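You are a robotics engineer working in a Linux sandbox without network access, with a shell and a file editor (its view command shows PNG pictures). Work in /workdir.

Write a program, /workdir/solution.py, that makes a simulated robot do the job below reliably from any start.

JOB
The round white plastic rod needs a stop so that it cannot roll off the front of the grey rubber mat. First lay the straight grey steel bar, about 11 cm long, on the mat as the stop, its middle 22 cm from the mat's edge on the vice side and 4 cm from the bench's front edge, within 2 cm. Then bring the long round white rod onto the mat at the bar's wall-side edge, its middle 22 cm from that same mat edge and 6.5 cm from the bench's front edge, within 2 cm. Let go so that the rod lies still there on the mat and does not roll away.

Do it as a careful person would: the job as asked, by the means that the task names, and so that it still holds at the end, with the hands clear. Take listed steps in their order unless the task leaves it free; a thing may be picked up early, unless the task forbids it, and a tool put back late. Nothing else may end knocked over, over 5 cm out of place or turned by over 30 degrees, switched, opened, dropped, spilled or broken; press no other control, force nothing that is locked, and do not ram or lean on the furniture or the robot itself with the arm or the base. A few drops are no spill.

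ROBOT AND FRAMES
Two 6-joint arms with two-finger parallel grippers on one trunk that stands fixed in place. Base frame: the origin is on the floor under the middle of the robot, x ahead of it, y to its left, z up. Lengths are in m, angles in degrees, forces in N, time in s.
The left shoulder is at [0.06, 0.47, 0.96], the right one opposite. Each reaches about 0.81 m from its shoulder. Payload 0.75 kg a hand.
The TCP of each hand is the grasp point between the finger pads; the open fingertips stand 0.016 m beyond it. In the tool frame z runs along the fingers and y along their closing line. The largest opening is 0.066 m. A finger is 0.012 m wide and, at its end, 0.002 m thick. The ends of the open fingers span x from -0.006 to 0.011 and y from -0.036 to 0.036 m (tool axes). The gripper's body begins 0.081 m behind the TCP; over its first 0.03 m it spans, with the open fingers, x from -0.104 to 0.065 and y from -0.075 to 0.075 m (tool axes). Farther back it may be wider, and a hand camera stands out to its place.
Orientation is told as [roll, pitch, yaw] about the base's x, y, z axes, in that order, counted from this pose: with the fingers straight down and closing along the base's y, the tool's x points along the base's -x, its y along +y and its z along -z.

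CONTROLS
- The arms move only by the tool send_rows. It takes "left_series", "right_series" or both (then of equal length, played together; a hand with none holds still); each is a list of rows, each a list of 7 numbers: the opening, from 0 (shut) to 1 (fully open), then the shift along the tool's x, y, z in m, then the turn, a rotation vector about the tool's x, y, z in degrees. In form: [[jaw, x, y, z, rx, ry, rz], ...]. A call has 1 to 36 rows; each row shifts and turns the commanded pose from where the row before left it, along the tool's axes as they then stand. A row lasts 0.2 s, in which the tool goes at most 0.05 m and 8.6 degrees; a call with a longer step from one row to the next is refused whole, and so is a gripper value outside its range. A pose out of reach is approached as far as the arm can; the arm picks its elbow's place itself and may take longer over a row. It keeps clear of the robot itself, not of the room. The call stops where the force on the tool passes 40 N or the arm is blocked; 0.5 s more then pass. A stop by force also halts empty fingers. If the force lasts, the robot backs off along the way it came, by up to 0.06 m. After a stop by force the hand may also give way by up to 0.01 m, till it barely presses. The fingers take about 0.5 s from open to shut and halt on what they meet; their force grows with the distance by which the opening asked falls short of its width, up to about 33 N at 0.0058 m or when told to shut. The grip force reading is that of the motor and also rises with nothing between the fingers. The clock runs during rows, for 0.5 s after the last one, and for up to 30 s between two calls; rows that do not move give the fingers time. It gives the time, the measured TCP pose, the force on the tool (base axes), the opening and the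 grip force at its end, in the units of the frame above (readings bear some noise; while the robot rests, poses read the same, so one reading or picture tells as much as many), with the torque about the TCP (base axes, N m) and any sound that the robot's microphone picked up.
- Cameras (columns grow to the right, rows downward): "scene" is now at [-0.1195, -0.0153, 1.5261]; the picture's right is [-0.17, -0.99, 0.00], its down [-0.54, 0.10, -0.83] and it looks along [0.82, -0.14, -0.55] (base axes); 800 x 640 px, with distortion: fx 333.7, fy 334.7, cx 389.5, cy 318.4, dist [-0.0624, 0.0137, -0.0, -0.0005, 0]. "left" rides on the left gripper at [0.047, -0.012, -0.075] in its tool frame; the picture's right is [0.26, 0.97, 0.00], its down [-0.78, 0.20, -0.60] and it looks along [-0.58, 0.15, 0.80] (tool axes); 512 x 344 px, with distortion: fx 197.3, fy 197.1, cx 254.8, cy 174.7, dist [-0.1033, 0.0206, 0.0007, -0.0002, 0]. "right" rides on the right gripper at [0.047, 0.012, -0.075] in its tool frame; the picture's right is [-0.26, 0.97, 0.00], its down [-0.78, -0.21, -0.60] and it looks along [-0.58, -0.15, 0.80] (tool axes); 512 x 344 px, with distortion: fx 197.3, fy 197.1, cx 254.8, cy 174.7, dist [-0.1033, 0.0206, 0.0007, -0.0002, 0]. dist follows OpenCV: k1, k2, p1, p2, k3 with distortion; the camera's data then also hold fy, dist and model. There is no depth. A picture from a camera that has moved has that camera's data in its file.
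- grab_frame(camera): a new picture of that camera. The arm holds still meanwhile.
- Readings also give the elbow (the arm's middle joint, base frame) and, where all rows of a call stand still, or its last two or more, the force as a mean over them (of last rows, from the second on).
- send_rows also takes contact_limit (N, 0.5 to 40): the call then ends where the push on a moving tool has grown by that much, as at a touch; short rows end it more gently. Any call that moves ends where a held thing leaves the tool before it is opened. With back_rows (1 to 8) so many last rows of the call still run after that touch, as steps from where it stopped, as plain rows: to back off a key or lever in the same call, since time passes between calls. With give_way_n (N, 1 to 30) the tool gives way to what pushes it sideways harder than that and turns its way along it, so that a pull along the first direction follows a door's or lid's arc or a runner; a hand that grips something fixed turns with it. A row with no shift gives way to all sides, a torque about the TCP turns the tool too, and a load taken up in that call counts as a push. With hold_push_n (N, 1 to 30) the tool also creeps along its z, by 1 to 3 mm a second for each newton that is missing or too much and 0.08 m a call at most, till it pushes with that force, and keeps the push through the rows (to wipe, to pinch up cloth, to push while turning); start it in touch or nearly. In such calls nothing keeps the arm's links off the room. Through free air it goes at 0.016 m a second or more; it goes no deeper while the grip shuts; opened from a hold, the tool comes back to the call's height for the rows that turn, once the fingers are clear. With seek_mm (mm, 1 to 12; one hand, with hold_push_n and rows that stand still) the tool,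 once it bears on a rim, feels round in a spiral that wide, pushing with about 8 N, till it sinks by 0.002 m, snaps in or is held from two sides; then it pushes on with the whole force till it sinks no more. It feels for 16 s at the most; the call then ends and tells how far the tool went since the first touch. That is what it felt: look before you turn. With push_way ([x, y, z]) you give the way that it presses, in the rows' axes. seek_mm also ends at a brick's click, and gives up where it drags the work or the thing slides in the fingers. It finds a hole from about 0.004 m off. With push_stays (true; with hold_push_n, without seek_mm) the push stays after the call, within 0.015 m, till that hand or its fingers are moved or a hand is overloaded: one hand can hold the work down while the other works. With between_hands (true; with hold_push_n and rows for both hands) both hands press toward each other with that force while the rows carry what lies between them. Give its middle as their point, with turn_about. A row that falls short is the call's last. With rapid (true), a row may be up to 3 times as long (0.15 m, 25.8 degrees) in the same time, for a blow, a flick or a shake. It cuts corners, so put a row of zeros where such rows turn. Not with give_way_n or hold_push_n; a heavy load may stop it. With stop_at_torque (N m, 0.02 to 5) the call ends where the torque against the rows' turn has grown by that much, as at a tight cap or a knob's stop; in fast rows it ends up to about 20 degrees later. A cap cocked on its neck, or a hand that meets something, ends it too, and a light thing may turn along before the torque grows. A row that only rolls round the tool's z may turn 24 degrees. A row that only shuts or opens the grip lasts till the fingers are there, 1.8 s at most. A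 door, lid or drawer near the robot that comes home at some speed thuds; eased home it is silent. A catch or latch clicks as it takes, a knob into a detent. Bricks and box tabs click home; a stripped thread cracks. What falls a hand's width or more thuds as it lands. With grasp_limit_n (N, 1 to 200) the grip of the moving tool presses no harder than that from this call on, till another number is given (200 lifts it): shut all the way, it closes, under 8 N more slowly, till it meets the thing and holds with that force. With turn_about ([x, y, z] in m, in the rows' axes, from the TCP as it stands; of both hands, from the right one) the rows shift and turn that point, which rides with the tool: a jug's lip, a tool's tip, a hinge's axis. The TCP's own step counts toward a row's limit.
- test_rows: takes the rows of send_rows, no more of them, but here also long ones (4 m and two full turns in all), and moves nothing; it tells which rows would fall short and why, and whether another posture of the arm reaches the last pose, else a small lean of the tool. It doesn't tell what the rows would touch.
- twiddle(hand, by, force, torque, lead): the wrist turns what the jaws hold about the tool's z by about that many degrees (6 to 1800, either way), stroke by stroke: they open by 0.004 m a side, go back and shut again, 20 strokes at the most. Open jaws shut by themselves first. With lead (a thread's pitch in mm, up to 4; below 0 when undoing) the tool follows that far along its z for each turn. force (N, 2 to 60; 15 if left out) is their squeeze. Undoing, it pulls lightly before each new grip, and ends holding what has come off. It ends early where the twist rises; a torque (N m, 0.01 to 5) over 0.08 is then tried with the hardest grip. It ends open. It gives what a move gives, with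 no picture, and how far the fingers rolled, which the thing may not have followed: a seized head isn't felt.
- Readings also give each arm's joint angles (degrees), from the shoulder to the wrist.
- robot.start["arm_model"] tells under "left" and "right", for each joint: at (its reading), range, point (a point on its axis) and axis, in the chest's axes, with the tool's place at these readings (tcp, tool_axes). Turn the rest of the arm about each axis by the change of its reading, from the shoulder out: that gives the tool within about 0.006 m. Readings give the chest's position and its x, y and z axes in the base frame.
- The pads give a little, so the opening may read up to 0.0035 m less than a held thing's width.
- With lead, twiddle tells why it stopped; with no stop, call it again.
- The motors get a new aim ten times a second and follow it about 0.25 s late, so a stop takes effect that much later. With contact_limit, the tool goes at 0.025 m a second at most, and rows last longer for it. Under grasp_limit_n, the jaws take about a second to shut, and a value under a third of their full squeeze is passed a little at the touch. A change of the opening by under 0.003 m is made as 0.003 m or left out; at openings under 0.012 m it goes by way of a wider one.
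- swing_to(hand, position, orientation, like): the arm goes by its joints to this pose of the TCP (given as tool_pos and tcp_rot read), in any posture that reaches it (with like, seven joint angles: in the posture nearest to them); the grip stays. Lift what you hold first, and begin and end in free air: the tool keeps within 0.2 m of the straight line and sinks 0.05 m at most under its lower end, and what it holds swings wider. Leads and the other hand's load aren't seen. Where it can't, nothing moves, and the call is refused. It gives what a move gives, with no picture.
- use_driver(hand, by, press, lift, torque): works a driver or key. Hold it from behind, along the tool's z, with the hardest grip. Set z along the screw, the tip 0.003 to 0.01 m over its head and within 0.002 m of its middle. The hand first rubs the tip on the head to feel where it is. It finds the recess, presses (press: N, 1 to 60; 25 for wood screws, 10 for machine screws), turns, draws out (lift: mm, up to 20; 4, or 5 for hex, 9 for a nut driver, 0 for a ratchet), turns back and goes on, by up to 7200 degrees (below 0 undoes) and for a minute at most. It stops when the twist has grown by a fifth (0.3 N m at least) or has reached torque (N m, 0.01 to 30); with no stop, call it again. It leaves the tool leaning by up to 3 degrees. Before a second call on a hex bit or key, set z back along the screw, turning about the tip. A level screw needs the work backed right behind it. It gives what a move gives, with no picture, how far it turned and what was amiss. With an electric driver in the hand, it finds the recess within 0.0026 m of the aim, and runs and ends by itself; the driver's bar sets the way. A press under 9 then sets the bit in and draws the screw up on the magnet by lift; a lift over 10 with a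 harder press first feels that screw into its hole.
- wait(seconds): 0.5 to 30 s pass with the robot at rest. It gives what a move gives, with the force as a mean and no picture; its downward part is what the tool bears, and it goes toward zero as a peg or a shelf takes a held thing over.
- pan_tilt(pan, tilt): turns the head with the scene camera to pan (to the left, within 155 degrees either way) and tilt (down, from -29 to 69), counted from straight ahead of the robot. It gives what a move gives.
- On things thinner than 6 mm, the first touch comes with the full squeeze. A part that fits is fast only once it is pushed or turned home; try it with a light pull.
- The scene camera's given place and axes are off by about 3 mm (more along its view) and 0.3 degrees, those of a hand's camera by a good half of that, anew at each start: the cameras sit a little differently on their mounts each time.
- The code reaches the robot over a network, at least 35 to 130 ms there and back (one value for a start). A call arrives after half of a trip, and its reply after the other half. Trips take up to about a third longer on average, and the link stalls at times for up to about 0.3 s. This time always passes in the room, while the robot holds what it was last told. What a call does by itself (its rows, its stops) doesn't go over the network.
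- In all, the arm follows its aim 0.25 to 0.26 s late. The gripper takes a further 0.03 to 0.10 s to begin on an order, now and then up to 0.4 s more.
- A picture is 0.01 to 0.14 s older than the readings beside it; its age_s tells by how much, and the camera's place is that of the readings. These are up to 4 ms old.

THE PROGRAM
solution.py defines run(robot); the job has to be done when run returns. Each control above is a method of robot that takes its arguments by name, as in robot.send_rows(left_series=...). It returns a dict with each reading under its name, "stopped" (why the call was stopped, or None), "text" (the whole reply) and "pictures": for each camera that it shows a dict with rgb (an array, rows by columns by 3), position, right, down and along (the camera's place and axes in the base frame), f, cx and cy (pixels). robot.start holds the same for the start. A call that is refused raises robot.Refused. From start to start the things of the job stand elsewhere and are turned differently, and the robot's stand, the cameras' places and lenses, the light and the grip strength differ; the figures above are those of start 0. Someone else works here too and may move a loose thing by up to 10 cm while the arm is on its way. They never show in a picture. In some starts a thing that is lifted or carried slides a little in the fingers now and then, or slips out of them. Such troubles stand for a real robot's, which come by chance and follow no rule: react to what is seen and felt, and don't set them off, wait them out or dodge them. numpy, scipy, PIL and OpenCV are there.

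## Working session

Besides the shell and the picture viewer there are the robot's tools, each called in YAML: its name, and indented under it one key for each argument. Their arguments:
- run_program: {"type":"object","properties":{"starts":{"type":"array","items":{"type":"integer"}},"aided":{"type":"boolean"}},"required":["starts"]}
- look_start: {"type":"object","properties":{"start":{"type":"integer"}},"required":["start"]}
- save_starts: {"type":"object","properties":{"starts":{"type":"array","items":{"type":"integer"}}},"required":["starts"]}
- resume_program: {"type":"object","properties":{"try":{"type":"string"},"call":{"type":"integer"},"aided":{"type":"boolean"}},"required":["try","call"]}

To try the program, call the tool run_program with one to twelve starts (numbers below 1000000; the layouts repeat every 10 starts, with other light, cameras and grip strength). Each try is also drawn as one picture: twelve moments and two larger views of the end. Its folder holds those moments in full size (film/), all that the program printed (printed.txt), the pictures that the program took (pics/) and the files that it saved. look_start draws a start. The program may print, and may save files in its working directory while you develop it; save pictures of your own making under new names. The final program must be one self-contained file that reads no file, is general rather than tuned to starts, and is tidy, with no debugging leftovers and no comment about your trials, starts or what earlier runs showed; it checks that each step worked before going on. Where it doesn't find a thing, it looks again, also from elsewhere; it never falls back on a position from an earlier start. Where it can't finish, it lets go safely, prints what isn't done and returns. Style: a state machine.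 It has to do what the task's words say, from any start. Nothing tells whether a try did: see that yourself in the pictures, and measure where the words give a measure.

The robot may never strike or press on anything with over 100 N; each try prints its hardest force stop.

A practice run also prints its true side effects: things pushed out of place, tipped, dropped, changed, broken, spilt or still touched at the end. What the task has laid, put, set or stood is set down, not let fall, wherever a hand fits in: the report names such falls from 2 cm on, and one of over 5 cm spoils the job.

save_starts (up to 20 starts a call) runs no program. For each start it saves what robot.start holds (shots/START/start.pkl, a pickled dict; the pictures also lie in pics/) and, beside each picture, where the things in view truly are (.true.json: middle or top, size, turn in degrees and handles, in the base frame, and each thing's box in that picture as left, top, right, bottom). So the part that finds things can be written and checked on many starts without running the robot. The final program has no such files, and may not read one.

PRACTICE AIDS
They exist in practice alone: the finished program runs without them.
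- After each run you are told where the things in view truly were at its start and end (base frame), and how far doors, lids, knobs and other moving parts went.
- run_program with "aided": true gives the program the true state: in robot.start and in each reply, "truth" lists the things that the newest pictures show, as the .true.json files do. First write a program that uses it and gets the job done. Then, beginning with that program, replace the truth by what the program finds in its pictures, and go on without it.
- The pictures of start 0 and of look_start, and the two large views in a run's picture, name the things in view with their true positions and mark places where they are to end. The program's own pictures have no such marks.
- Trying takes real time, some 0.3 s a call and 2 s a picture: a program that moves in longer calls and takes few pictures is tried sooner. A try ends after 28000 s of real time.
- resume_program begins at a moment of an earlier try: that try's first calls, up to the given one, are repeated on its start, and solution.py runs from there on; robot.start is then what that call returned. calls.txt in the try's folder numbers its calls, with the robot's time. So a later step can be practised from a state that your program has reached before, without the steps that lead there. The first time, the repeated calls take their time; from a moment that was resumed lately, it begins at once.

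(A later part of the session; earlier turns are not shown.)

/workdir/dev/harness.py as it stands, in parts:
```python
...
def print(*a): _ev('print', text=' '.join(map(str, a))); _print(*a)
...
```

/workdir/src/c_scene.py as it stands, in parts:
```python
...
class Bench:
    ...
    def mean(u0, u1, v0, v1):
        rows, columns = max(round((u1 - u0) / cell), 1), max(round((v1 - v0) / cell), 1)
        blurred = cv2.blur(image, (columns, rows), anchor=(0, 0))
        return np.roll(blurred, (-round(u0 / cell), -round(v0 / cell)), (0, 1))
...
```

run_program:
  starts: [0,4,8]
  aided: true

```text
start 0: the program ran to its end; ended at 146 s after 91 calls; force stops 12, the hardest at 40 N; side effects: none; picture: runs/009_start0/film.png
truly, at the start (base frame, m): tarnished steel bar middle [0.451, 0.075, 0.889], turned -90.0 degrees; rubber bench mat top [0.425, -0.31, 0.888], turned -90.0 degrees; long white rod middle [0.376, 0.1, 0.884], turned -90.0 degrees; throttle safety catch middle [0.493, -0.187, 0.948], turned to -0.0 degrees (shut 0.0, open 65.0); aluminium workpiece middle [0.33, 0.285, 1.023], turned -90.0 degrees; throttle lever middle [0.501, -0.149, 0.942], turned to -0.0 degrees (shut 0.0, open 10.0); coupler locking sleeve middle [0.484, -0.226, 0.908], slid to -0.0 (shut 0.0, open 0.005); air hose coupler middle [0.48, -0.247, 0.908], turned -12.0 degrees; vice jaw middle [0.318, 0.288, 0.955], slid to -0.0004 (shut -0.036, open 0.07); air die grinder middle [0.502, -0.143, 0.912], turned -12.0 degrees; vice handle middle [0.224, 0.288, 0.933], turned to -39.4 degrees (shut 0.0, open 360.0); fine buffing disc middle [0.535, 0.007, 0.909], turned -12.0 degrees; grinder spindle middle [0.531, -0.014, 0.909], turned to 0.0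 degrees (shut 0.0, open 360.0); lamp power switch middle [0.329, -0.15, 0.767], turned to 14.0 degrees (shut -14.0, open 14.0); vice tommy bar middle [0.221, 0.33, 0.882], slid to -0.0 (shut 0.0, open 0.132); rag can lid middle [0.65, 0.19, 1.064], turned -90.0 degrees
truly, at the end (base frame, m): tarnished steel bar middle [0.455, 0.086, 0.889], turned -98.0 degrees; rubber bench mat top [0.425, -0.31, 0.888], turned -90.0 degrees; long white rod middle [0.376, 0.1, 0.884], turned -90.0 degrees; aluminium workpiece middle [0.33, 0.285, 1.023], turned -90.0 degrees; vice jaw middle [0.318, 0.288, 0.955], slid to -0.0004 (shut -0.036, open 0.07); vice handle middle [0.224, 0.288, 0.933], turned to -39.4 degrees (shut 0.0, open 360.0); vice tommy bar middle [0.221, 0.33, 0.882], slid to -0.0 (shut 0.0, open 0.132); air hose coupler middle [0.48, -0.247, 0.908], turned -12.0 degrees; coupler locking sleeve middle [0.484, -0.226, 0.908], slid to -0.0 (shut 0.0, open 0.005); rubber bench mat middle [0.581, -0.394, 0.884], turned -91.0 degrees; throttle safety catch middle [0.493, -0.187, 0.948], turned to -0.0 degrees (shut 0.0, open 65.0); chalk jar lid middle [0.643, 0.321, 0.933], turned -90.0 degrees; throttle lever middle [0.501, -0.149, 0.942], turned to -0.0 degrees (shut 0.0, open 10.0)
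truly, parts that move: throttle safety catch turns from 0 (shut) to 65 (open) degrees: -0 at the start, -0 to -0 on the way, -0 at the end; throttle lever turns from 0 (shut) to 10 (open) degrees: -0 at the start, -0 to -0 on the way, -0 at the end; coupler locking sleeve slides from 0 (shut) to 5 (open) mm: -0 at the start, -0 to -0 on the way, -0 at the end; vice jaw slides from -36 (shut) to 70 (open) mm: -0.4 at the start, -0.4 to -0.4 on the way, -0.4 at the end; vice handle turns from 0 (shut) to 360 (open) degrees: -39.4 at the start, -39.4 to -39.4 on the way, -39.4 at the end; grinder spindle turns from 0 (shut) to 360 (open) degrees: 0 at the start, 0 to 0 on the way, 0 at the end; lamp power switch turns from -14 (shut) to 14 (open) degrees: 14 at the start, 14 to 14 on the way, 14 at the end; vice tommy bar slides from 0 (shut) to 132 (open) mm: -0 at the start, -0 to -0 on the way, -0 at the end
limit at 40 N (the readings are from after the stop); the commanded pose is now the measured one
RECOVER: the right arm was stopped: stopped in row 4 (right hand): the force on the tool passed its limit at 40 N (the readings are from after the stop); the commanded pose is now the measured one
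RECOVER: the right arm was stopped: stopped in row 2 (right hand): the force on the tool passed its limit at 40 N (the readings are from after the stop); the commanded pose is now the measured one
RECOVER: the right arm was stopped: stopped in row 3 (right hand): the force on the tool passed its limit at 40 N (the readings are from after the stop); the commanded pose is now the measured one
APPROACH: the right arm was stopped: stopped in row 3 (right hand): the force on the tool passed its limit at 40 N (the readings are from after the stop); the commanded pose is now the measured one
STOW: the right arm was stopped: stopped in row 3 (right hand): the force on the tool passed its limit at 40 N (the readings are from after the stop); the commanded pose is now the measured one
CARRY: the right arm was stopped: stopped in row 4 (right hand): the force on the tool passed its limit at 40 N (the readings are from after the stop); the commanded pose is now the measured one
RECOVER: the right arm was stopped: stopped in row 2 (right hand): the force on the tool passed its limit at 40 N (the readings are from after the stop); the commanded pose is now the measured one
RECOVER: the right arm was stopped: stopped in row 3 (right hand): the force on the tool passed its limit at 40 N (the readings are from after the stop); the commanded pose is now the measured one
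RECOVER: the right arm was stopped: stopped in row 3 (right hand): the force on the tool passed its limit at 40 N (the readings are from after the stop); the commanded pose is now the measured one
RECOVER: the right arm was stopped: stopped in row 2 (right hand): the force on the tool passed its limit at 40 N (the readings are from after the stop); the commanded pose is now the measured one
RECOVER: the right arm was stopped: stopped in row 3 (right hand): the force on the tool passed its limit at 40 N (the readings are from after the stop); the commanded pose is now the measured one
Not done: laying the steel bar and the white rod (the right arm was stopped: stopped in row 3 (right hand): the force on the tool passed its limit at 40 N (the readings are from after the stop); the commanded pose is now the measured one).

start 4: the program ran to its end; ended at 300 s after 215 calls; force stops 0; side effects: none; picture: runs/009_start4/film.png
truly, at the start (base frame, m): tarnished steel bar middle [0.526, 0.238, 0.889], turned -90.0 degrees; rubber bench mat top [0.475, -0.16, 0.888], turned -90.0 degrees; long white rod middle [0.433, 0.232, 0.884], turned -90.0 degrees; air hose coupler middle [0.53, -0.097, 0.908], turned -12.0 degrees; throttle safety catch middle [0.543, -0.037, 0.948], turned to -0.0 degrees (shut 0.0, open 65.0); coupler locking sleeve middle [0.534, -0.076, 0.908], slid to -0.0 (shut 0.0, open 0.005); throttle lever middle [0.551, 0.001, 0.942], turned to -0.0 degrees (shut 0.0, open 10.0); aluminium workpiece middle [0.38, 0.435, 1.023], turned -90.0 degrees; air die grinder middle [0.552, 0.006, 0.912], turned -12.0 degrees; vice jaw middle [0.369, 0.437, 0.955], slid to -0.0004 (shut -0.036, open 0.07); vice handle middle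 [0.274, 0.438, 0.933], turned to -39.4 degrees (shut 0.0, open 360.0); lamp power switch middle [0.379, 0.0, 0.767], turned to 14.0 degrees (shut -14.0, open 14.0); grinder spindle middle [0.581, 0.136, 0.909], turned to 0.0 degrees (shut 0.0, open 360.0); fine buffing disc middle [0.585, 0.157, 0.909], turned -12.0 degrees; vice tommy bar middle [0.272, 0.48, 0.882], slid to -0.0 (shut 0.0, open 0.132); rubber bench mat middle [0.63, -0.245, 0.884], turned -91.0 degrees
truly, at the end (base frame, m): tarnished steel bar middle [0.441, -0.106, 0.897], turned -91.0 degrees; rubber bench mat top [0.475, -0.16, 0.888], turned -90.0 degrees; long white rod middle [0.463, -0.104, 0.892], turned -92.0 degrees; aluminium workpiece middle [0.38, 0.435, 1.023], turned -90.0 degrees; vice jaw middle [0.369, 0.437, 0.955], slid to -0.0004 (shut -0.036, open 0.07); vice handle middle [0.274, 0.438, 0.933], turned to -39.4 degrees (shut 0.0, open 360.0); vice tommy bar middle [0.272, 0.48, 0.882], slid to -0.0 (shut 0.0, open 0.132); rag can lid middle [0.7, 0.339, 1.064], turned -90.0 degrees
truly, parts that move: throttle safety catch turns from 0 (shut) to 65 (open) degrees: -0 at the start, -0 to -0 on the way, -0 at the end; coupler locking sleeve slides from 0 (shut) to 5 (open) mm: -0 at the start, -0 to -0 on the way, -0 at the end; throttle lever turns from 0 (shut) to 10 (open) degrees: -0 at the start, -0 to -0 on the way, -0 at the end; vice jaw slides from -36 (shut) to 70 (open) mm: -0.4 at the start, -0.4 to -0.4 on the way, -0.4 at the end; vice handle turns from 0 (shut) to 360 (open) degrees: -39.4 at the start, -39.4 to -39.4 on the way, -39.4 at the end; lamp power switch turns from -14 (shut) to 14 (open) degrees: 14 at the start, 14 to 14 on the way, 14 at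 the end; grinder spindle turns from 0 (shut) to 360 (open) degrees: 0 at the start, 0 to 0 on the way, 0 at the end; vice tommy bar slides from 0 (shut) to 132 (open) mm: -0 at the start, -0 to -0 on the way, -0 at the end
APPROACH: the white rod is no longer where it was
Done: the bar lies on the mat as the stop, and the rod lies still at its wall side.

start 8: the program ran to its end; ended at 246 s after 172 calls; force stops 2, the hardest at 40 N; side effects: none; picture: runs/009_start8/film.png
truly, at the start (base frame, m): tarnished steel bar middle [0.45, 0.152, 0.889], turned -90.0 degrees; rubber bench mat top [0.475, -0.26, 0.888], turned -90.0 degrees; long white rod middle [0.42, 0.109, 0.884], turned -90.0 degrees; aluminium workpiece middle [0.38, 0.335, 1.023], turned -90.0 degrees; vice jaw middle [0.368, 0.338, 0.955], slid to -0.0004 (shut -0.036, open 0.07); vice handle middle [0.274, 0.338, 0.933], turned to -39.4 degrees (shut 0.0, open 360.0); fine buffing disc middle [0.585, 0.057, 0.909], turned -12.0 degrees; grinder spindle middle [0.581, 0.036, 0.909], turned to 0.0 degrees (shut 0.0, open 360.0); throttle safety catch middle [0.543, -0.137, 0.948], turned to -0.0 degrees (shut 0.0, open 65.0); throttle lever middle [0.551, -0.099, 0.942], turned to -0.0 degrees (shut 0.0, open 10.0); air die grinder middle [0.552, -0.093, 0.912], turned -12.0 degrees; coupler locking sleeve middle [0.534, -0.176, 0.908], slid to -0.0 (shut 0.0, open 0.005); air hose coupler middle [0.53, -0.197, 0.908], turned -12.0 degrees; vice tommy bar middle [0.271, 0.38, 0.882], slid to -0.0 (shut 0.0, open 0.132); lamp power switch middle [0.379, -0.1, 0.767], turned to 14.0 degrees (shut -14.0, open 14.0); steel bushing middle [0.675, 0.038, 0.888],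 turned -90.0 degrees
truly, at the end (base frame, m): tarnished steel bar middle [0.438, -0.204, 0.897], turned -92.0 degrees; rubber bench mat top [0.475, -0.26, 0.888], turned -90.0 degrees; long white rod middle [0.456, -0.204, 0.892], turned -91.0 degrees; aluminium workpiece middle [0.38, 0.335, 1.023], turned -90.0 degrees; vice jaw middle [0.368, 0.338, 0.955], slid to -0.0004 (shut -0.036, open 0.07); vice handle middle [0.274, 0.338, 0.933], turned to -39.4 degrees (shut 0.0, open 360.0); vice tommy bar middle [0.271, 0.38, 0.882], slid to -0.0 (shut 0.0, open 0.132); air hose coupler middle [0.53, -0.197, 0.908], turned -12.0 degrees
truly, parts that move: vice jaw slides from -36 (shut) to 70 (open) mm: -0.4 at the start, -0.4 to -0.4 on the way, -0.4 at the end; vice handle turns from 0 (shut) to 360 (open) degrees: -39.4 at the start, -39.4 to -39.4 on the way, -39.4 at the end; grinder spindle turns from 0 (shut) to 360 (open) degrees: 0 at the start, 0 to 0 on the way, 0 at the end; throttle safety catch turns from 0 (shut) to 65 (open) degrees: -0 at the start, -0 to -0 on the way, -0 at the end; throttle lever turns from 0 (shut) to 10 (open) degrees: -0 at the start, -0 to -0 on the way, -0 at the end; coupler locking sleeve slides from 0 (shut) to 5 (open) mm: -0 at the start, -0 to -0 on the way, -0 at the end; vice tommy bar slides from 0 (shut) to 132 (open) mm: -0 at the start, -0 to -0 on the way, -0 at the end; lamp power switch turns from -14 (shut) to 14 (open) degrees: 14 at the start, 14 to 14 on the way, 14 at the end
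APPROACH: the hand's camera does not find the steel bar where it was
SET_DOWN: the left arm was stopped: stopped in row 3 (left hand): the force on the tool passed its limit at 40 N (the readings are from after the stop); the commanded pose is now the measured one
RECOVER: the left arm was stopped: stopped in row 4 (left hand): the force on the tool passed its limit at 40 N (the readings are from after the stop); the commanded pose is now the measured one
Done: the bar lies on the mat as the stop, and the rod lies still at its wall side.
```

```bash
cd /workdir && python dev/rep.py runs/009_start0 m q 10 34 | cut -c1-210; python - <<'E'
import pickle
L=pickle.load(open('/workdir/runs/009_start0/log.pkl','rb'))
for i in range(17,32):
    o=L[i][2]
    if 'time' in o: print(i,o['right_tool_pos'],o['right_contact_force'],o['right_torque'],o['right_joint angles'],(o['stopped'] or '')[:20])
E
```

```text
10   survey [  0.7  -4.0] | bar [101.5 109.9] -88.2 s1.41 TRUE [101.0 105.0] z889.0 -90.0 | rod [ 28.3 136.4] -89.7 s1.77 TRUE [ 26.0 130.0] z884.0 -90.0
10 PLAN
10   >> steel bar right off 0.00 lean 32 tilt 6 0 to [ 0.04  -0.217]
10 APPROACH
11     r free [ 56.6  45.5 225.3] err [  3.7   0.3  -4.7  -0.5   0.3   0.0] w66.0 Fz -15.7 dq [ 49.0  60.8 -66.2  17.1 -21.7  48.0] lag [  3.7 -14.5  10.4   1.5  -8.6   1.2]
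12     r free [ 95.5  84.6 103.8] err [ -3.3   0.4  -2.9  -0.5   0.4   0.0] w66.0 Fz -5.6 dq [ -0.4  11.8   2.2   1.2 -13.1  -4.7] lag [ -1.5  -3.5  -9.0   3.2  -3.7  -2.4]
13   fit bar 0.70 [ -9.0  -5.6  -1.5   4.8   0.4   0.5] at [ 96.3 114.7] -89.7  TRUE [101.0 105.0] z889.0 -90.0
15     r free [ 96.7 109.0  58.0] err [  1.8  -0.4   1.3   0.1  -0.5  -0.1] w40.9 Fz 2.8 dq [  1.9   4.9  -0.3  -1.3  -6.0   1.9] lag [  2.8  -1.5  -9.5  -1.0   2.4   2.5]
16   fit bar 0.59 [  2.1   5.6  -1.1   5.0   0.5   1.0] at [101.9 112.7] -90.8  TRUE [101.0 105.0] z889.0 -90.0
17     r free [ 97.8 108.1  55.1] err [ -2.0   1.4  -1.6  -0.1  -0.0   0.3] w40.9 Fz -4.0 dq [ -0.1   0.3  -0.1  -0.2   0.1   0.9] lag [ -2.0  -3.6  -9.2   0.7  -0.1   2.6]
18   fit bar 0.60 [ -0.3   0.3   0.1   5.4   0.5   0.9] at [102.2 112.9] -90.8  TRUE [101.0 105.0] z889.0 -90.0
18 GRASP
19     r free [100.2 108.1  33.9] err [ -1.2  -0.3  -0.8   0.1   0.2  -0.0] w40.9 Fz 5.7 dq [ -0.2   0.5   3.1   0.9  -3.4  -1.2] lag [ -0.8   0.4 -11.2  -0.7   3.6   0.8]
20     r STEP [101.3 108.7  33.7] err [ -0.1   0.3   2.8   0.2   0.1  -0.3] w41.1 Fz -1.3 dq [ -0.0   0.2  -0.4  -0.1  -0.1   0.3] lag [ -0.7  -0.3  -7.4   0.5  -0.7  -1.9]
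21     r STEP [102.2 109.4  33.6] err [  0.8   1.0   5.7   0.5  -0.1  -0.3] w41.3 Fz 12.7 dq [ -0.0   0.0   0.1   0.1  -0.5  -0.3] lag [ -0.4  -0.0   0.3  -1.0  -1.0  -3.1]
23 CARRY
24     r free [100.7 107.4  55.6] err [  1.0   0.0  -6.5  -0.3   0.3   0.1] w24.8 Fz -13.9 dq [ -0.1  -0.5  -3.2  -0.5   4.0   1.2] lag [  2.1 -46.8  -5.5  -4.0  -3.8   3.9]
25     r free [ 94.3 107.3  50.0] err [ 17.7  -2.7 -12.1  -1.0   0.9   1.4] w24.8 Fz -7.9 dq [  0.6  -0.2   1.0  -0.9   0.3   1.1] lag [  0.0   0.0   0.0   0.0   0.0   0.0]
25   >> CARRY: the right arm was stopped: stopped in row 4 (right hand): the force on the tool passed its limit at 40 N (the readings are from after the stop); the commanded pose is now the measured one
25 RECOVER
26     r STEP [ 95.4 107.9  48.8] err [  1.1   0.6   1.8   0.0  -0.2  -0.0] w24.8 Fz 1.7 dq [ -0.0   0.4  -0.5  -0.1  -0.0  -0.0] lag [  0.1  -3.7   3.3   1.2  -5.4  -1.5]
27     r STEP [ 94.7 106.4  41.4] err [  0.4  -0.9  -2.6  -0.5   0.2   0.2] w24.8 Fz -7.6 dq [ -0.1   0.1   1.0   0.1  -0.4  -0.4] lag [  0.0   0.0   0.0   0.0   0.0   0.0]
27   >> RECOVER: the right arm was stopped: stopped in row 4 (right hand): the force on the tool passed its limit at 40 N (the readings are from after the stop); the commanded pose is now the measured one
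27 RECOVER
28     r STEP [ 95.9 107.6  46.7] err [  1.2   1.2   8.3   0.4  -0.5  -0.0] w24.8 Fz -4.6 dq [  0.0  -0.1  -0.7  -0.1   0.1   0.1] lag [ -0.2   0.6   5.3   1.5  -6.5  -2.2]
29   >> RECOVER: the right arm was stopped: stopped in row 2 (right hand): the force on the tool passed its limit at 40 N (the readings are from after the stop); the commanded pose is now the measured one
29 RECOVER
30     r STEP [ 96.9 108.4  50.0] err [ -0.8  -0.6  -2.9  -0.4   0.2   0.3] w24.8 Fz 2.0 dq [  0.0   0.1   0.8   0.1  -0.3  -0.4] lag [  0.0   0.0   0.0   0.0   0.0   0.0]
30   >> RECOVER: the right arm was stopped: stopped in row 3 (right hand): the force on the tool passed its limit at 40 N (the readings are from after the stop); the commanded pose is now the measured one
30 RECOVER
31     r STEP [ 96.9 108.3  49.7] err [  0.0  -0.1   2.7   0.0   0.0   0.0] w24.8 Fz -4.3 dq [ -0.0  -0.0   0.1   0.0  -0.1  -0.0] lag [  0.1   0.4  -2.8  -0.2  -4.6  -1.3]
32     r STEP [ 98.3 110.0  49.2] err [  1.4   1.6   5.2   0.3  -0.3  -0.1] w24.8 Fz 0.5 dq [  0.0   0.4  -0.5  -0.1  -0.4   0.0] lag [ -0.3  -3.1   8.1   3.1  -6.7  -3.5]
calls 92 time 146.4
17 [0.4478, 0.0781, 0.9351] [-22.2, -25.0, -4.0] [0.24, -0.07, -0.03] [50.2, 53.5, 0.0, 33.9, 17.1, 64.7, -44.6] 
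19 [0.4502, 0.0781, 0.9139] [2.3, 3.9, 5.7] [-0.13, 0.08, -0.01] [49.9, 54.1, 0.0, 36.8, 17.9, 61.5, -45.7] 
20 [0.4513, 0.0787, 0.9137] [-22.3, -26.2, -1.3] [0.24, -0.07, -0.08] [49.9, 54.3, 0.0, 36.6, 17.8, 61.2, -45.4] 
21 [0.4522, 0.0794, 0.9136] [8.6, 8.3, 12.7] [-0.2, 0.33, 0.09] [49.9, 54.4, 0.0, 36.6, 17.9, 60.9, -45.7] 
22 [0.4524, 0.0793, 0.9149] [1.3, 0.7, 1.3] [-0.34, 0.13, 0.11] [49.9, 54.3, 0.0, 36.4, 17.8, 61.1, -45.6] 
23 [0.4519, 0.08, 0.9151] [-0.8, -0.5, 0.9] [-0.18, 0.22, 0.07] [50.0, 54.3, 0.0, 36.4, 17.9, 61.0, -45.5] 
24 [0.4507, 0.0774, 0.9356] [1.6, 2.1, -13.9] [0.36, -0.06, -0.06] [49.9, 53.9, 0.0, 33.2, 17.4, 65.0, -44.3] 
25 [0.4443, 0.0773, 0.93] [-23.6, -27.7, -7.9] [0.15, -0.17, -0.11] [50.5, 53.7, 0.0, 34.2, 16.5, 65.3, -43.2] stopped in row 4 (ri
26 [0.4454, 0.0779, 0.9288] [9.8, 10.8, 1.7] [-0.14, 0.34, 0.12] [50.4, 54.0, 0.0, 33.8, 16.5, 65.2, -43.4] 
27 [0.4447, 0.0764, 0.9214] [-15.4, -18.2, -7.6] [0.33, -0.13, -0.01] [50.5, 54.1, 0.0, 35.0, 16.5, 64.7, -43.7] stopped in row 4 (ri
28 [0.4459, 0.0776, 0.9267] [-17.2, -20.0, -4.6] [-0.12, 0.33, 0.05] [50.4, 54.1, 0.0, 34.1, 16.4, 64.9, -43.6] 
29 [0.4478, 0.0792, 0.9359] [-13.4, -15.4, -5.5] [0.33, -0.18, -0.08] [50.4, 54.0, 0.0, 32.9, 16.3, 65.2, -43.7] stopped in row 2 (ri
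30 [0.4469, 0.0784, 0.93] [6.7, 8.4, 2.0] [-0.16, 0.26, 0.14] [50.4, 54.1, 0.0, 33.6, 16.4, 65.0, -44.0] stopped in row 3 (ri
31 [0.4469, 0.0783, 0.9297] [-14.2, -16.4, -4.3] [-0.08, 0.37, 0.08] [50.4, 54.0, 0.0, 33.7, 16.4, 64.9, -44.0] 
```

```bash
cd /workdir && cat > dev/t_force.py <<'E'
import sys,pickle,glob; import numpy as np
from scipy.spatial.transform import Rotation
D=[]
for f in [f for a in sys.argv[1:] for f in sorted(glob.glob(a+'/log.pkl'))]:
    L=pickle.load(open(f,'rb'))
    for n,k,o in L:
        if n!='send_rows': continue
        for s in('left','right'):
            if s+'_series' not in k: continue
            m=L[0][2]['arm_model'][s]; sh=np.array(m['point'][1])+L[0][2]['chest position']
            R=Rotation.from_euler('xyz',o[s+'_tcp_rot'],degrees=True).as_matrix()@np.diag([-1,1,-1]); w=np.array(o[s+'_tool_pos'])-.2*R[:,2]
            D.append((np.linalg.norm(w-sh),o[s+'_joint angles'][3],np.linalg.norm(o[s+'_contact_force']),'force' in (o['stopped'] or ''),.02<o[s+'_grip_width']<.03 and k[s+'_series'][0][0]==0))
D=np.array(D); print(sh)
for a,b in zip(e:=[.2,.4,.48,.52,.54,.55,.56,.565,.57,.575,.58,.585,.59,.6],e[1:]):
    s=''
    for load in(0,1):
        d=D[(D[:,0]>=a)&(D[:,0]<b)&(D[:,4]==load)]
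        if len(d): s+=' | load%d n%3d j3 %.0f F90 %.0f max %.0f stops %d'%(load,len(d),d[:,1].mean(),np.percentile(d[:,2],90),d[:,2].max(),d[:,3].sum())
    print('%.3f-%.3f'%(a,b),s)
E
python dev/t_force.py 'runs/00[5679]*'; python dev/rep.py runs/009_start8 | cut -c1-170
```

```text
[ 0.0601 -0.47    0.9601]
0.200-0.400  | load0 n144 j3 121 F90 15 max 29 stops 2 | load1 n 14 j3 115 F90 18 max 18 stops 0
0.400-0.480  | load0 n175 j3 97 F90 16 max 20 stops 0 | load1 n 45 j3 91 F90 19 max 23 stops 0
0.480-0.520  | load0 n156 j3 78 F90 20 max 24 stops 0 | load1 n 58 j3 79 F90 23 max 27 stops 0
0.520-0.540  | load0 n 19 j3 70 F90 25 max 26 stops 0 | load1 n  1 j3 73 F90 14 max 14 stops 0
0.540-0.550  | load0 n  4 j3 63 F90 25 max 26 stops 0 | load1 n  4 j3 61 F90 26 max 27 stops 0
0.550-0.560  | load0 n 30 j3 58 F90 23 max 24 stops 0 | load1 n 12 j3 58 F90 30 max 30 stops 0
0.560-0.565  | load0 n 32 j3 55 F90 27 max 30 stops 0 | load1 n  4 j3 55 F90 26 max 30 stops 0
0.565-0.570  | load0 n 29 j3 52 F90 31 max 34 stops 0 | load1 n  3 j3 53 F90 14 max 14 stops 0
0.570-0.575  | load0 n 61 j3 50 F90 34 max 36 stops 0 | load1 n 10 j3 50 F90 31 max 32 stops 0
0.575-0.580  | load0 n 73 j3 46 F90 32 max 36 stops 0 | load1 n 17 j3 46 F90 34 max 38 stops 0
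0.580-0.585  | load0 n 34 j3 43 F90 32 max 36 stops 0 | load1 n  6 j3 43 F90 39 max 39 stops 0
0.585-0.590  | load0 n 18 j3 39 F90 37 max 39 stops 2 | load1 n 11 j3 38 F90 33 max 39 stops 3
0.590-0.600  | load0 n 98 j3 34 F90 35 max 38 stops 2 | load1 n 23 j3 35 F90 35 max 39 stops 7
10   survey [ -2.8  -3.0] | bar [ 50.8 138.0] -90.5 s1.14 TRUE [ 50.0 132.0] z889.0 -90.0 | rod [ 22.5  94.7] -89.9 s1.82 TRUE [ 20.0  89.0] z884.0 -90.0
10   >> steel bar left off 0.00 lean 26 tilt 6 -3 to [ 0.044 -0.069]
13   fit bar 0.59 [-13.0  -0.9   4.4   3.5   3.1   0.2] at [ 48.8 122.0] -86.1  TRUE [ 50.0 132.0] z889.0 -90.0
16   fit bar 0.09 [ 21.1  10.9   0.5   1.1  -1.3   0.1] at [ 36.5 142.3] -85.6  TRUE [148.0 115.0] z889.0 -87.0
16   >> APPROACH: the hand's camera does not find the steel bar where it was
22   survey [ -2.5  -3.0] | bar [147.5 119.3] -87.5 s1.21 TRUE [148.0 115.0] z889.0 -87.0 | rod [ 22.1  94.7] -90.2 s1.73 TRUE [ 20.0  89.0] z884.0 -90.0
22   >> steel bar left off 0.00 lean 28 tilt 0 -3 to [ 0.044 -0.07 ]
25   fit bar 0.71 [-12.9  -1.7   3.9   3.2   0.7  -0.4] at [147.3 103.5] -83.6  TRUE [148.0 115.0] z889.0 -87.0
28   fit bar 0.67 [  0.8  -2.8   0.8   2.2   0.4  -0.5] at [150.0 104.6] -82.8  TRUE [148.0 115.0] z889.0 -87.0
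30   fit bar 0.67 [ -1.4  -0.1  -0.0   2.3   0.1  -0.7] at [150.3 103.3] -82.9  TRUE [148.0 115.0] z889.0 -87.0
46   >> SET_DOWN: the left arm was stopped: stopped in row 3 (left hand): the force on the tool passed its limit at 40 N (the readings are from after the stop); the comma
49   >> RECOVER: the left arm was stopped: stopped in row 4 (left hand): the force on the tool passed its limit at 40 N (the readings are from after the stop); the comman
60   survey [ -2.6  -4.0] | bar [ 48.3 -68.5] -88.6 s1.25 TRUE [ 49.0 -75.0] z897.0 -88.0 | rod [ 22.3  95.8] -90.1 s1.73 TRUE [ 20.0  89.0] z884.0 -90.0
60   >> steel bar right off 0.00 lean 10 tilt 0 0 to [ 0.04  -0.217]
63   fit bar 0.79 [  2.8   2.6  -2.4  -5.1  -1.8  -0.2] at [ 48.4 -75.2] -91.0  TRUE [ 49.0 -75.0] z897.0 -88.0
66   fit bar 0.82 [ -1.5  -0.2   0.1  -5.3  -2.0  -0.2] at [ 48.3 -73.7] -90.9  TRUE [ 49.0 -75.0] z897.0 -88.0
68   fit bar 0.82 [ -0.1   0.1   0.0  -5.6  -1.7  -0.2] at [ 48.3 -73.6] -90.9  TRUE [ 49.0 -75.0] z897.0 -88.0
102   survey [ -3.1  -3.0] | bar [ 39.9 -219.0] -89.5 s1.29 TRUE [ 40.0 -224.0] z897.0 -90.0 | rod [ 22.8  94.8] -90.2 s1.73 TRUE [ 20.0  89.0] z884.0 -90.0
102   >> white rod right off 0.02 lean 28 tilt 6 3 to [ 0.065 -0.217]
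105   fit rod 0.74 [ -2.5  -0.5  -2.3  -1.9  -1.7   0.0] at [ 19.2  94.2] -92.4  TRUE [ 20.0  89.0] z884.0 -90.0
108   fit rod 0.73 [  3.4   0.3   0.3  -2.0   0.5  -0.0] at [ 19.3  90.9] -92.1  TRUE [ 20.0  89.0] z884.0 -90.0
110   fit rod 0.66 [ -4.5   1.1  -1.0  -5.1  -0.8  -0.2] at [ 20.7  98.7] -93.1  TRUE [ 20.0  89.0] z884.0 -90.0
128   fit bar 0.70 [  5.2   2.4  -1.9  -8.5  -2.7  -0.1] at [ 38.6 -225.3] -91.4  TRUE [ 40.0 -224.0] z897.0 -90.0
130   fit bar 0.73 [ 22.4  -0.1  -0.1  -7.1  -3.3   0.1] at [ 38.0 -247.7] -91.5  TRUE [ 40.0 -224.0] z897.0 -90.0
146   fit bar 0.82 [  3.4   1.9  -4.9  -4.0  -3.9  -0.1] at [ 38.6 -225.4] -94.4  TRUE [ 38.0 -224.0] z897.0 -92.0
146   fit rod 0.85 [ -1.3   1.8   2.7  -2.5  -1.2  -0.0] at [ 69.9 -226.5] -91.6  TRUE [ 70.0 -225.0] z892.0 -89.0
148   fit bar 0.82 [ -1.3  -0.4  -0.2  -5.2  -2.9  -0.1] at [ 38.3 -224.1] -94.6  TRUE [ 38.0 -224.0] z897.0 -92.0
148   fit rod 0.82 [ -1.2   1.6   3.2  -2.8  -0.8   0.0] at [ 69.4 -225.4] -91.4  TRUE [ 70.0 -225.0] z892.0 -89.0
163   fit bar 0.81 [ -0.0  -0.2   0.1  -5.3  -3.1  -0.3] at [ 38.2 -224.1] -94.5  TRUE [ 38.0 -224.0] z897.0 -92.0
163   fit rod 0.81 [  2.9 -12.4   1.5  -0.2   0.4  -0.0] at [ 55.0 -228.3] -93.0  TRUE [ 56.0 -224.0] z892.0 -91.0
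165   fit bar 0.80 [  3.6   2.0  -5.1  -4.7  -3.1  -0.2] at [ 38.8 -225.6] -94.6  TRUE [ 38.0 -224.0] z897.0 -92.0
165   fit rod 0.69 [ -0.8 -11.5   2.1  -3.7   0.3  -0.0] at [ 56.7 -226.2] -92.5  TRUE [ 56.0 -224.0] z892.0 -91.0
167   fit bar 0.80 [ -0.0  -0.0   0.1  -5.0  -3.0  -0.1] at [ 38.8 -225.6] -94.5  TRUE [ 38.0 -224.0] z897.0 -92.0
167   fit rod 0.71 [ -1.6 -11.6   1.8  -2.5  -1.3   0.1] at [ 56.7 -225.4] -92.7  TRUE [ 56.0 -224.0] z892.0 -91.0
172   survey [ -3.0  -3.0] | bar [ 38.2 -218.2] -92.2 s1.18 TRUE [ 38.0 -224.0] z897.0 -92.0 | rod [ 56.2 -218.0] -92.2 s0.00 TRUE [ 56.0 -224.0] z892.0 -91.0
172   >> Done: the bar lies on the mat as the stop, and the rod lies still at its wall side.
calls 173 time 245.5
```

```bash
cd /workdir && wc -l src/*.py && cat src/a_head.py src/d_arm.py
```

```text
   90 src/a_head.py
  158 src/b_fit.py
  239 src/c_scene.py
  256 src/d_arm.py
  126 src/e_plan.py
  403 src/f_job.py
 1272 total
"""Lay the steel bar on the rubber mat as a stop, then lay the white rod behind it.

The head camera finds the bench's front edge, the mat, the vice and the two things. A hand camera
guides each grasp and the rod's last millimetres. Where no arm reaches both a thing and its goal,
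one arm lays the thing on the mat midway and the other arm takes it from there.

Bench coordinates: u runs from the front edge to the wall, v from the mat's edge to the vice.
"""
from dataclasses import dataclass, replace
from enum import Enum, auto
from itertools import product
from operator import attrgetter

import cv2
import numpy as np
from scipy.spatial.transform import Rotation

BENCH_Z = 0.880
MAT_Z = 0.888
UP = np.array([0.0, 0.0, 1.0])


@dataclass(frozen=True)
class Thing:
    name: str
    length: float
    width: float
    height: float
    goal: tuple


BAR = Thing("steel bar", 0.115, 0.025, 0.019, (0.040, -0.217))
ROD = Thing("white rod", 0.152, 0.008, 0.008, (0.065, -0.217))

# The gripper, in tool axes.
FULL_OPENING = 0.066
TIP = 0.016
FINGER_WEDGE = np.array([(-0.006, 0, TIP), (0.006, 0, TIP), (-0.006, 0.002, TIP), (0.006, 0.002, TIP),
                         (-0.021, 0, -0.055), (0.021, 0, -0.055), (-0.021, 0.033, -0.055), (0.021, 0.033, -0.055)])
FINGER_ROOT = np.array([(x, y, z) for x, z in ((0.015, -0.033), (0.025, -0.041), (0.028, -0.066), (-0.020, -0.066))
                        for y in (0.002, 0.040)] + [(0.028, 0.075, -0.066), (-0.020, 0.075, -0.066)])
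HAND_BODY = np.array([(x, y, z) for x in (-0.030, 0.030) for y in (-0.075, 0.075) for z in (-0.079, -0.125)])
HAND_CAMERA = np.array([(x, y, z) for x in (0.030, 0.065) for y in (-0.028, 0.028) for z in (-0.062, -0.111)])
HAND_BRACKET = np.array([(x, y, z) for x in (-0.104, 0.0) for y in (-0.028, 0.028) for z in (-0.081, -0.150)])


def heading(angle):
    """Level unit vector at this angle from the base's x."""
    return np.stack([np.cos(angle), np.sin(angle), np.zeros_like(angle)], -1)


def line_turn(angle):
    """The smallest turn that does to a line what a turn by this angle does."""
    return (angle + np.pi / 2) % np.pi - np.pi / 2


def turn_about_up(angle):
    return Rotation.from_rotvec(UP * angle).as_matrix()


def box_corners(low, high):
    return np.array([(x, y, z) for x in (low[0], high[0]) for y in (low[1], high[1]) for z in (low[2], high[2])])


def between_corners(corners, steps=4):
    """Evenly spaced points on the lines between all corners of a convex solid."""
    share = np.linspace(0, 1, steps + 1)[:, None, None, None]
    return (corners[:, None] * share + corners[None] * (1 - share)).reshape(-1, 3)


@dataclass(frozen=True)
class Place:
    """Where a thing is: its middle, the angle of its length, and how well a picture bears that out."""
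    middle: np.ndarray
    angle: float
    score: float = 0.0

    @property
    def axis(self):
        return heading(self.angle)

    @property
    def across(self):
        return heading(self.angle + np.pi / 2)

    def corners(self, thing):
        half = np.array([thing.length, thing.width, thing.height]) / 2
        return self.middle + box_corners(-half, half) @ turn_about_up(self.angle).T




# ---------------------------------------------------------------- the arms

SIGN = {"left": 1, "right": -1}
FINGERS_DOWN = np.diag([-1.0, 1.0, -1.0])
WRIST_TO_TCP = 0.200
WRIST_REACH = 0.594
TRANSIT_Z = 1.110


class Setback(Exception):
    """A step did not work as it should."""


@dataclass(frozen=True)
class Pose:
    position: np.ndarray
    axes: np.ndarray

    @property
    def wrist(self):
        return self.position - WRIST_TO_TCP * self.axes[:, 2]

    def shifted(self, shift):
        return Pose(self.position + shift, self.axes)

    def at_height(self, z):
        return self.shifted(UP * (z - self.position[2]))

    def points(self, in_tool_axes):
        return self.position + in_tool_axes @ self.axes.T

    def offset_to(self, other):
        """Shift and rotation vector, in base axes."""
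        return np.r_[other.position - self.position, cv2.Rodrigues(other.axes @ self.axes.T)[0].ravel()]

    def line_to(self, other, shift, turn):
        """Evenly spaced poses up to the other one, no farther apart than this shift and turn."""
        offset = self.offset_to(other)
        count = int(max(np.linalg.norm(offset[:3]) / shift, np.linalg.norm(offset[3:]) / turn)) + 1
        return [Pose(self.position + offset[:3] * share, cv2.Rodrigues(offset[3:] * share)[0] @ self.axes)
                for share in np.arange(1, count + 1) / count]


class Rig:
    """The robot and its newest readings."""

    def __init__(self, robot):
        self.robot, self.reading = robot, robot.start

    def do(self, control, **arguments):
        try:
            self.reading = getattr(self.robot, control)(**arguments)
        except self.robot.Refused as refusal:
            raise Setback(f"{control} was refused: {refusal}") from None

    def view(self, camera):
        return View(self.robot.grab_frame(camera=camera)["pictures"][camera])


class Arm:
    """Moves one hand to within about two millimetres in spite of its soft, sticky joints.

    A joint starts to move only once its command leads it by some lag, which depends on the way it is to go.
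    Every move adds that lag to the command, and corrects its estimate from where the joints came to rest.
    """
    # The lag of each joint: from friction alone, and for each metre of lever from friction, own weight and the bar.
    SLACK = np.radians([0.13, 0.30, 0.28, 0.10, 0.16, 0.13])
    DRAG = np.radians([0.0, 1.6, 0.0, 0.0, 0.0, 0.0])
    SAG = np.radians([0.0, 2.65, 1.5, 0.0, 0.0, 0.0])
    BAR_SAG = np.radians([0.0, 1.35, 0.7, 0.0, 0.9, 0.0])
    # A joint is left where it is over a smaller error than this.
    STILL = np.radians([0.05, 0.06, 0.08, 0.15, 0.12, 0.15])
    TURN_BACK = np.radians([0.08, 0.15, 0.18, 0.25, 0.25, 0.25])

    def __init__(self, rig, side):
        self.rig, self.side = rig, side
        start = rig.reading
        model = start["arm_model"][side]
        chest = Pose(np.array(start["chest position"]), np.array(start["chest axes"]).T)
        self.real_joints = np.linalg.norm(model["axis"], axis=1) > 0.5
        self.model_angles = np.radians(model["at"])[self.real_joints]
        self.pivots = chest.points(np.array(model["point"])[self.real_joints])
        hinges = np.array(model["axis"])[self.real_joints] @ chest.axes.T
        self.hinges = hinges / np.linalg.norm(hinges, axis=1, keepdims=True)
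        self.model_tool = Pose(chest.points(np.array(model["tcp"])),
                               Rotation.from_matrix(chest.axes @ np.array(model["tool_axes"]).T).as_matrix())
        self.shoulder = self.pivots[1]
        self.aim = self.pose
        self.jaw = 1.0
        self.parked = False
        self.way = np.zeros(6)
        self.learned = np.zeros((2, 6))

    def read(self, name):
        return self.rig.reading[f"{self.side}_{name}"]

    @property
    def pose(self):
        turn = Rotation.from_euler("xyz", self.read("tcp_rot"), degrees=True).as_matrix()
        return Pose(np.array(self.read("tool_pos"), float), turn @ FINGERS_DOWN)

    @property
    def opening(self):
        return self.read("grip_width")

    def forward(self, angles):
        """The tool's pose at these joint angles, and its Jacobian."""
        turn, shift, pivots, hinges = np.eye(3), np.zeros(3), [], []
        for hinge, pivot, angle in zip(self.hinges, self.pivots, angles - self.model_angles):
            pivots.append(turn @ pivot + shift)
            hinges.append(turn @ hinge)
            joint = cv2.Rodrigues(hinge * angle)[0]
            turn, shift = turn @ joint, shift + turn @ (pivot - joint @ pivot)
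        pose = Pose(turn @ self.model_tool.position + shift, turn @ self.model_tool.axes)
        return pose, np.hstack([np.cross(hinges, pose.position - np.array(pivots)), hinges]).T

    def angles_for(self, pose, near=None):
        angles = np.radians(self.read("joint angles"))[self.real_joints] if near is None else near
        for _ in range(40):
            reached, jacobian = self.forward(angles)
            error = reached.offset_to(pose)
            if np.abs(error).max() < 1e-5:
                break
            step = np.linalg.solve(jacobian.T @ jacobian + 1e-6 * np.eye(6), jacobian.T @ error)
            angles = angles + step * min(1, 0.2 / np.abs(step).max())
        return angles

    def lag(self, angles, way):
        """How far each command has to lead its joint, if that is to go this way (1, -1, or between to rest)."""
        lever = self.forward(angles)[1][2]
        sag = lever * (self.SAG + self.BAR_SAG * self.holds(BAR))
        learned = self.learned[0] * (1 + way) / 2 + self.learned[1] * (1 - way) / 2
        return sag + way * (self.SLACK + self.DRAG * np.abs(lever)) + learned

    def within_reach(self, pose):
        """The pose, drawn level toward the shoulder as far as needed."""
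        arm = pose.wrist - self.shoulder
        excess = 1 - np.sqrt(WRIST_REACH ** 2 - arm[2] ** 2) / np.linalg.norm(arm[:2])
        return pose.shifted(-max(excess, 0) * arm * [1, 1, 0])

    def send(self, aims):
        rows = []
        for aim in aims:
            for step in self.aim.line_to(aim, 0.048, np.radians(8.3)):
                shift, turn = self.aim.offset_to(step).reshape(2, 3) @ self.aim.axes
                rows.append([self.jaw, *shift.tolist(), *np.degrees(turn).tolist()])
                self.aim = step
        for first in range(0, len(rows), 36):
            self.rig.do("send_rows", **{f"{self.side}_series": rows[first:first + 36]})
            if self.rig.reading["stopped"]:
                self.aim = self.pose
                raise Setback(f"the {self.side} arm was stopped: {self.rig.reading['stopped']}")

    def move(self, goal, pace=0.025, free=True):
        """Go straight to the goal, by pace metres a row. Only a move through free air teaches the lags."""
        angles = self.angles_for(self.pose)
        lag = self.angles_for(self.aim) - angles
        turn_back = self.TURN_BACK if free else 3 * self.TURN_BACK
        moved, aims = np.zeros(6, bool), []
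        for pose in self.pose.line_to(self.within_reach(goal), pace, np.radians(5)):
            target = self.angles_for(pose, angles)
            way = np.sign(target - angles)
            moving = np.abs(target - angles) > np.where(way == self.way, self.STILL, turn_back)
            moved |= moving
            self.way = np.where(moving, way, self.way)
            lag = np.where(moving, self.lag(target, way), lag)
            if not aims:
                aims.append(self.forward(angles + lag)[0])
            angles = np.where(moving, target, angles)
            aims.append(self.forward(angles + lag)[0])
        self.send(aims + aims[-1:])
        if free:
            surprise = np.clip(angles - self.angles_for(self.pose), -0.012, 0.012) * moved
            self.learned += 0.4 * surprise * [self.way > 0, self.way < 0]

    def settle(self, goal, tolerance, pace=0.012):
        """Move, then correct until the hand is within the tolerance or will get no nearer."""
        goal = self.within_reach(goal)
        for _ in range(4):
            self.move(goal, pace)
            error = np.linalg.norm(self.pose.offset_to(goal) * [1, 1, 0.4, 0.06, 0.06, 0.06])
            if error < tolerance:
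                return
        if error > tolerance + 0.007:
            raise Setback(f"the {self.side} hand does not get to its place")

    def lower_to_touch(self, lowest):
        """Step straight down toward this pose until the hand sinks no more, then take the push off it."""
        step = 0.003
        self.way = np.sign(self.angles_for(self.pose.shifted(-step * UP)) - self.angles_for(self.pose))
        for z in np.arange(self.pose.position[2] - step, lowest.position[2], -step):
            before = self.pose.position[2]
            self.move(lowest.at_height(z), free=False)
            short, sunk = self.pose.position[2] - z, before - self.pose.position[2]
            if short > 0.0065 or (short > 0.004 and sunk < 0.001):
                angles = self.angles_for(self.pose)
                self.send([self.forward(angles + self.lag(angles, 0.3 * self.way))[0]] * 2)
                return
        raise Setback("the hand found nothing to rest on")

    def touch_down(self, pose):
        """Come down on a pose whose true height may differ from its reading by a good centimetre."""
        self.settle(pose.shifted(0.018 * UP), 0.002)
        self.lower_to_touch(pose.shifted(-0.025 * UP))

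    def rise(self, height):
        self.move(self.pose.shifted(height * UP), pace=0.007)

    def set_opening(self, opening):
        self.jaw = float(np.clip(opening / FULL_OPENING, 0, 1))
        self.send([self.aim] * 2)

    def ease_opening(self, opening):
        """Change the opening slowly, so that what a finger pushes gains no speed."""
        count = int(abs(opening - self.jaw * FULL_OPENING) / 0.0032) or 1
        jaws = np.linspace(self.jaw, opening / FULL_OPENING, count + 1)[1:].tolist()
        self.rig.do("send_rows", **{f"{self.side}_series": [[jaw] + [0.0] * 6 for jaw in jaws]})
        self.jaw = jaws[-1]

    def park(self):
        """Rise and go out of the head camera's way. The last swing makes the command known exactly."""
        if self.parked:
            return
        if self.pose.position[2] < TRANSIT_Z - 0.02:
            self.move(self.pose.at_height(TRANSIT_Z))
        yaw = -90.0 * SIGN[self.side]
        park = Pose(self.shoulder + (0.22, 0.0, 0.18), turn_about_up(np.radians(yaw)) @ FINGERS_DOWN)
        self.jaw = 1.0
        self.move(park, pace=0.04)
        self.rig.do("swing_to", hand=self.side, position=park.position.tolist(), orientation=[0.0, 0.0, yaw])
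        self.aim = self.pose if self.rig.reading["stopped"] else park
        self.way = np.zeros(6)
        self.parked = True

    def holds(self, thing):
        return self.jaw == 0 and -0.0045 < self.opening - thing.width < 0.004

    def held_corners(self, thing, lean):
        """A box around wherever along its length a held thing may be."""
        half = np.array([0.8 * thing.length, thing.width / 2, thing.height / 2 + 0.002])
        level = Rotation.from_euler("Y", lean).apply(box_corners(-half, half))
        return self.pose.points(level + (0, 0, TIP - thing.height / 2))

    def view(self, camera=None):
        """A picture, by default of the hand's own camera, with the fingers hidden."""
        view = self.rig.view(camera or self.side)
        for part in finger_parts(FINGER_WEDGE, self.opening) + finger_parts(FINGER_ROOT, self.opening):
            view.hide(self.pose.points(part), 1 if camera else 4)
        return view


def finger_parts(part, opening):
    """This part of both fingers, in tool axes."""
    return [(part + (0, opening / 2, 0)) * (1, side, 1) for side in (1, -1)]
```

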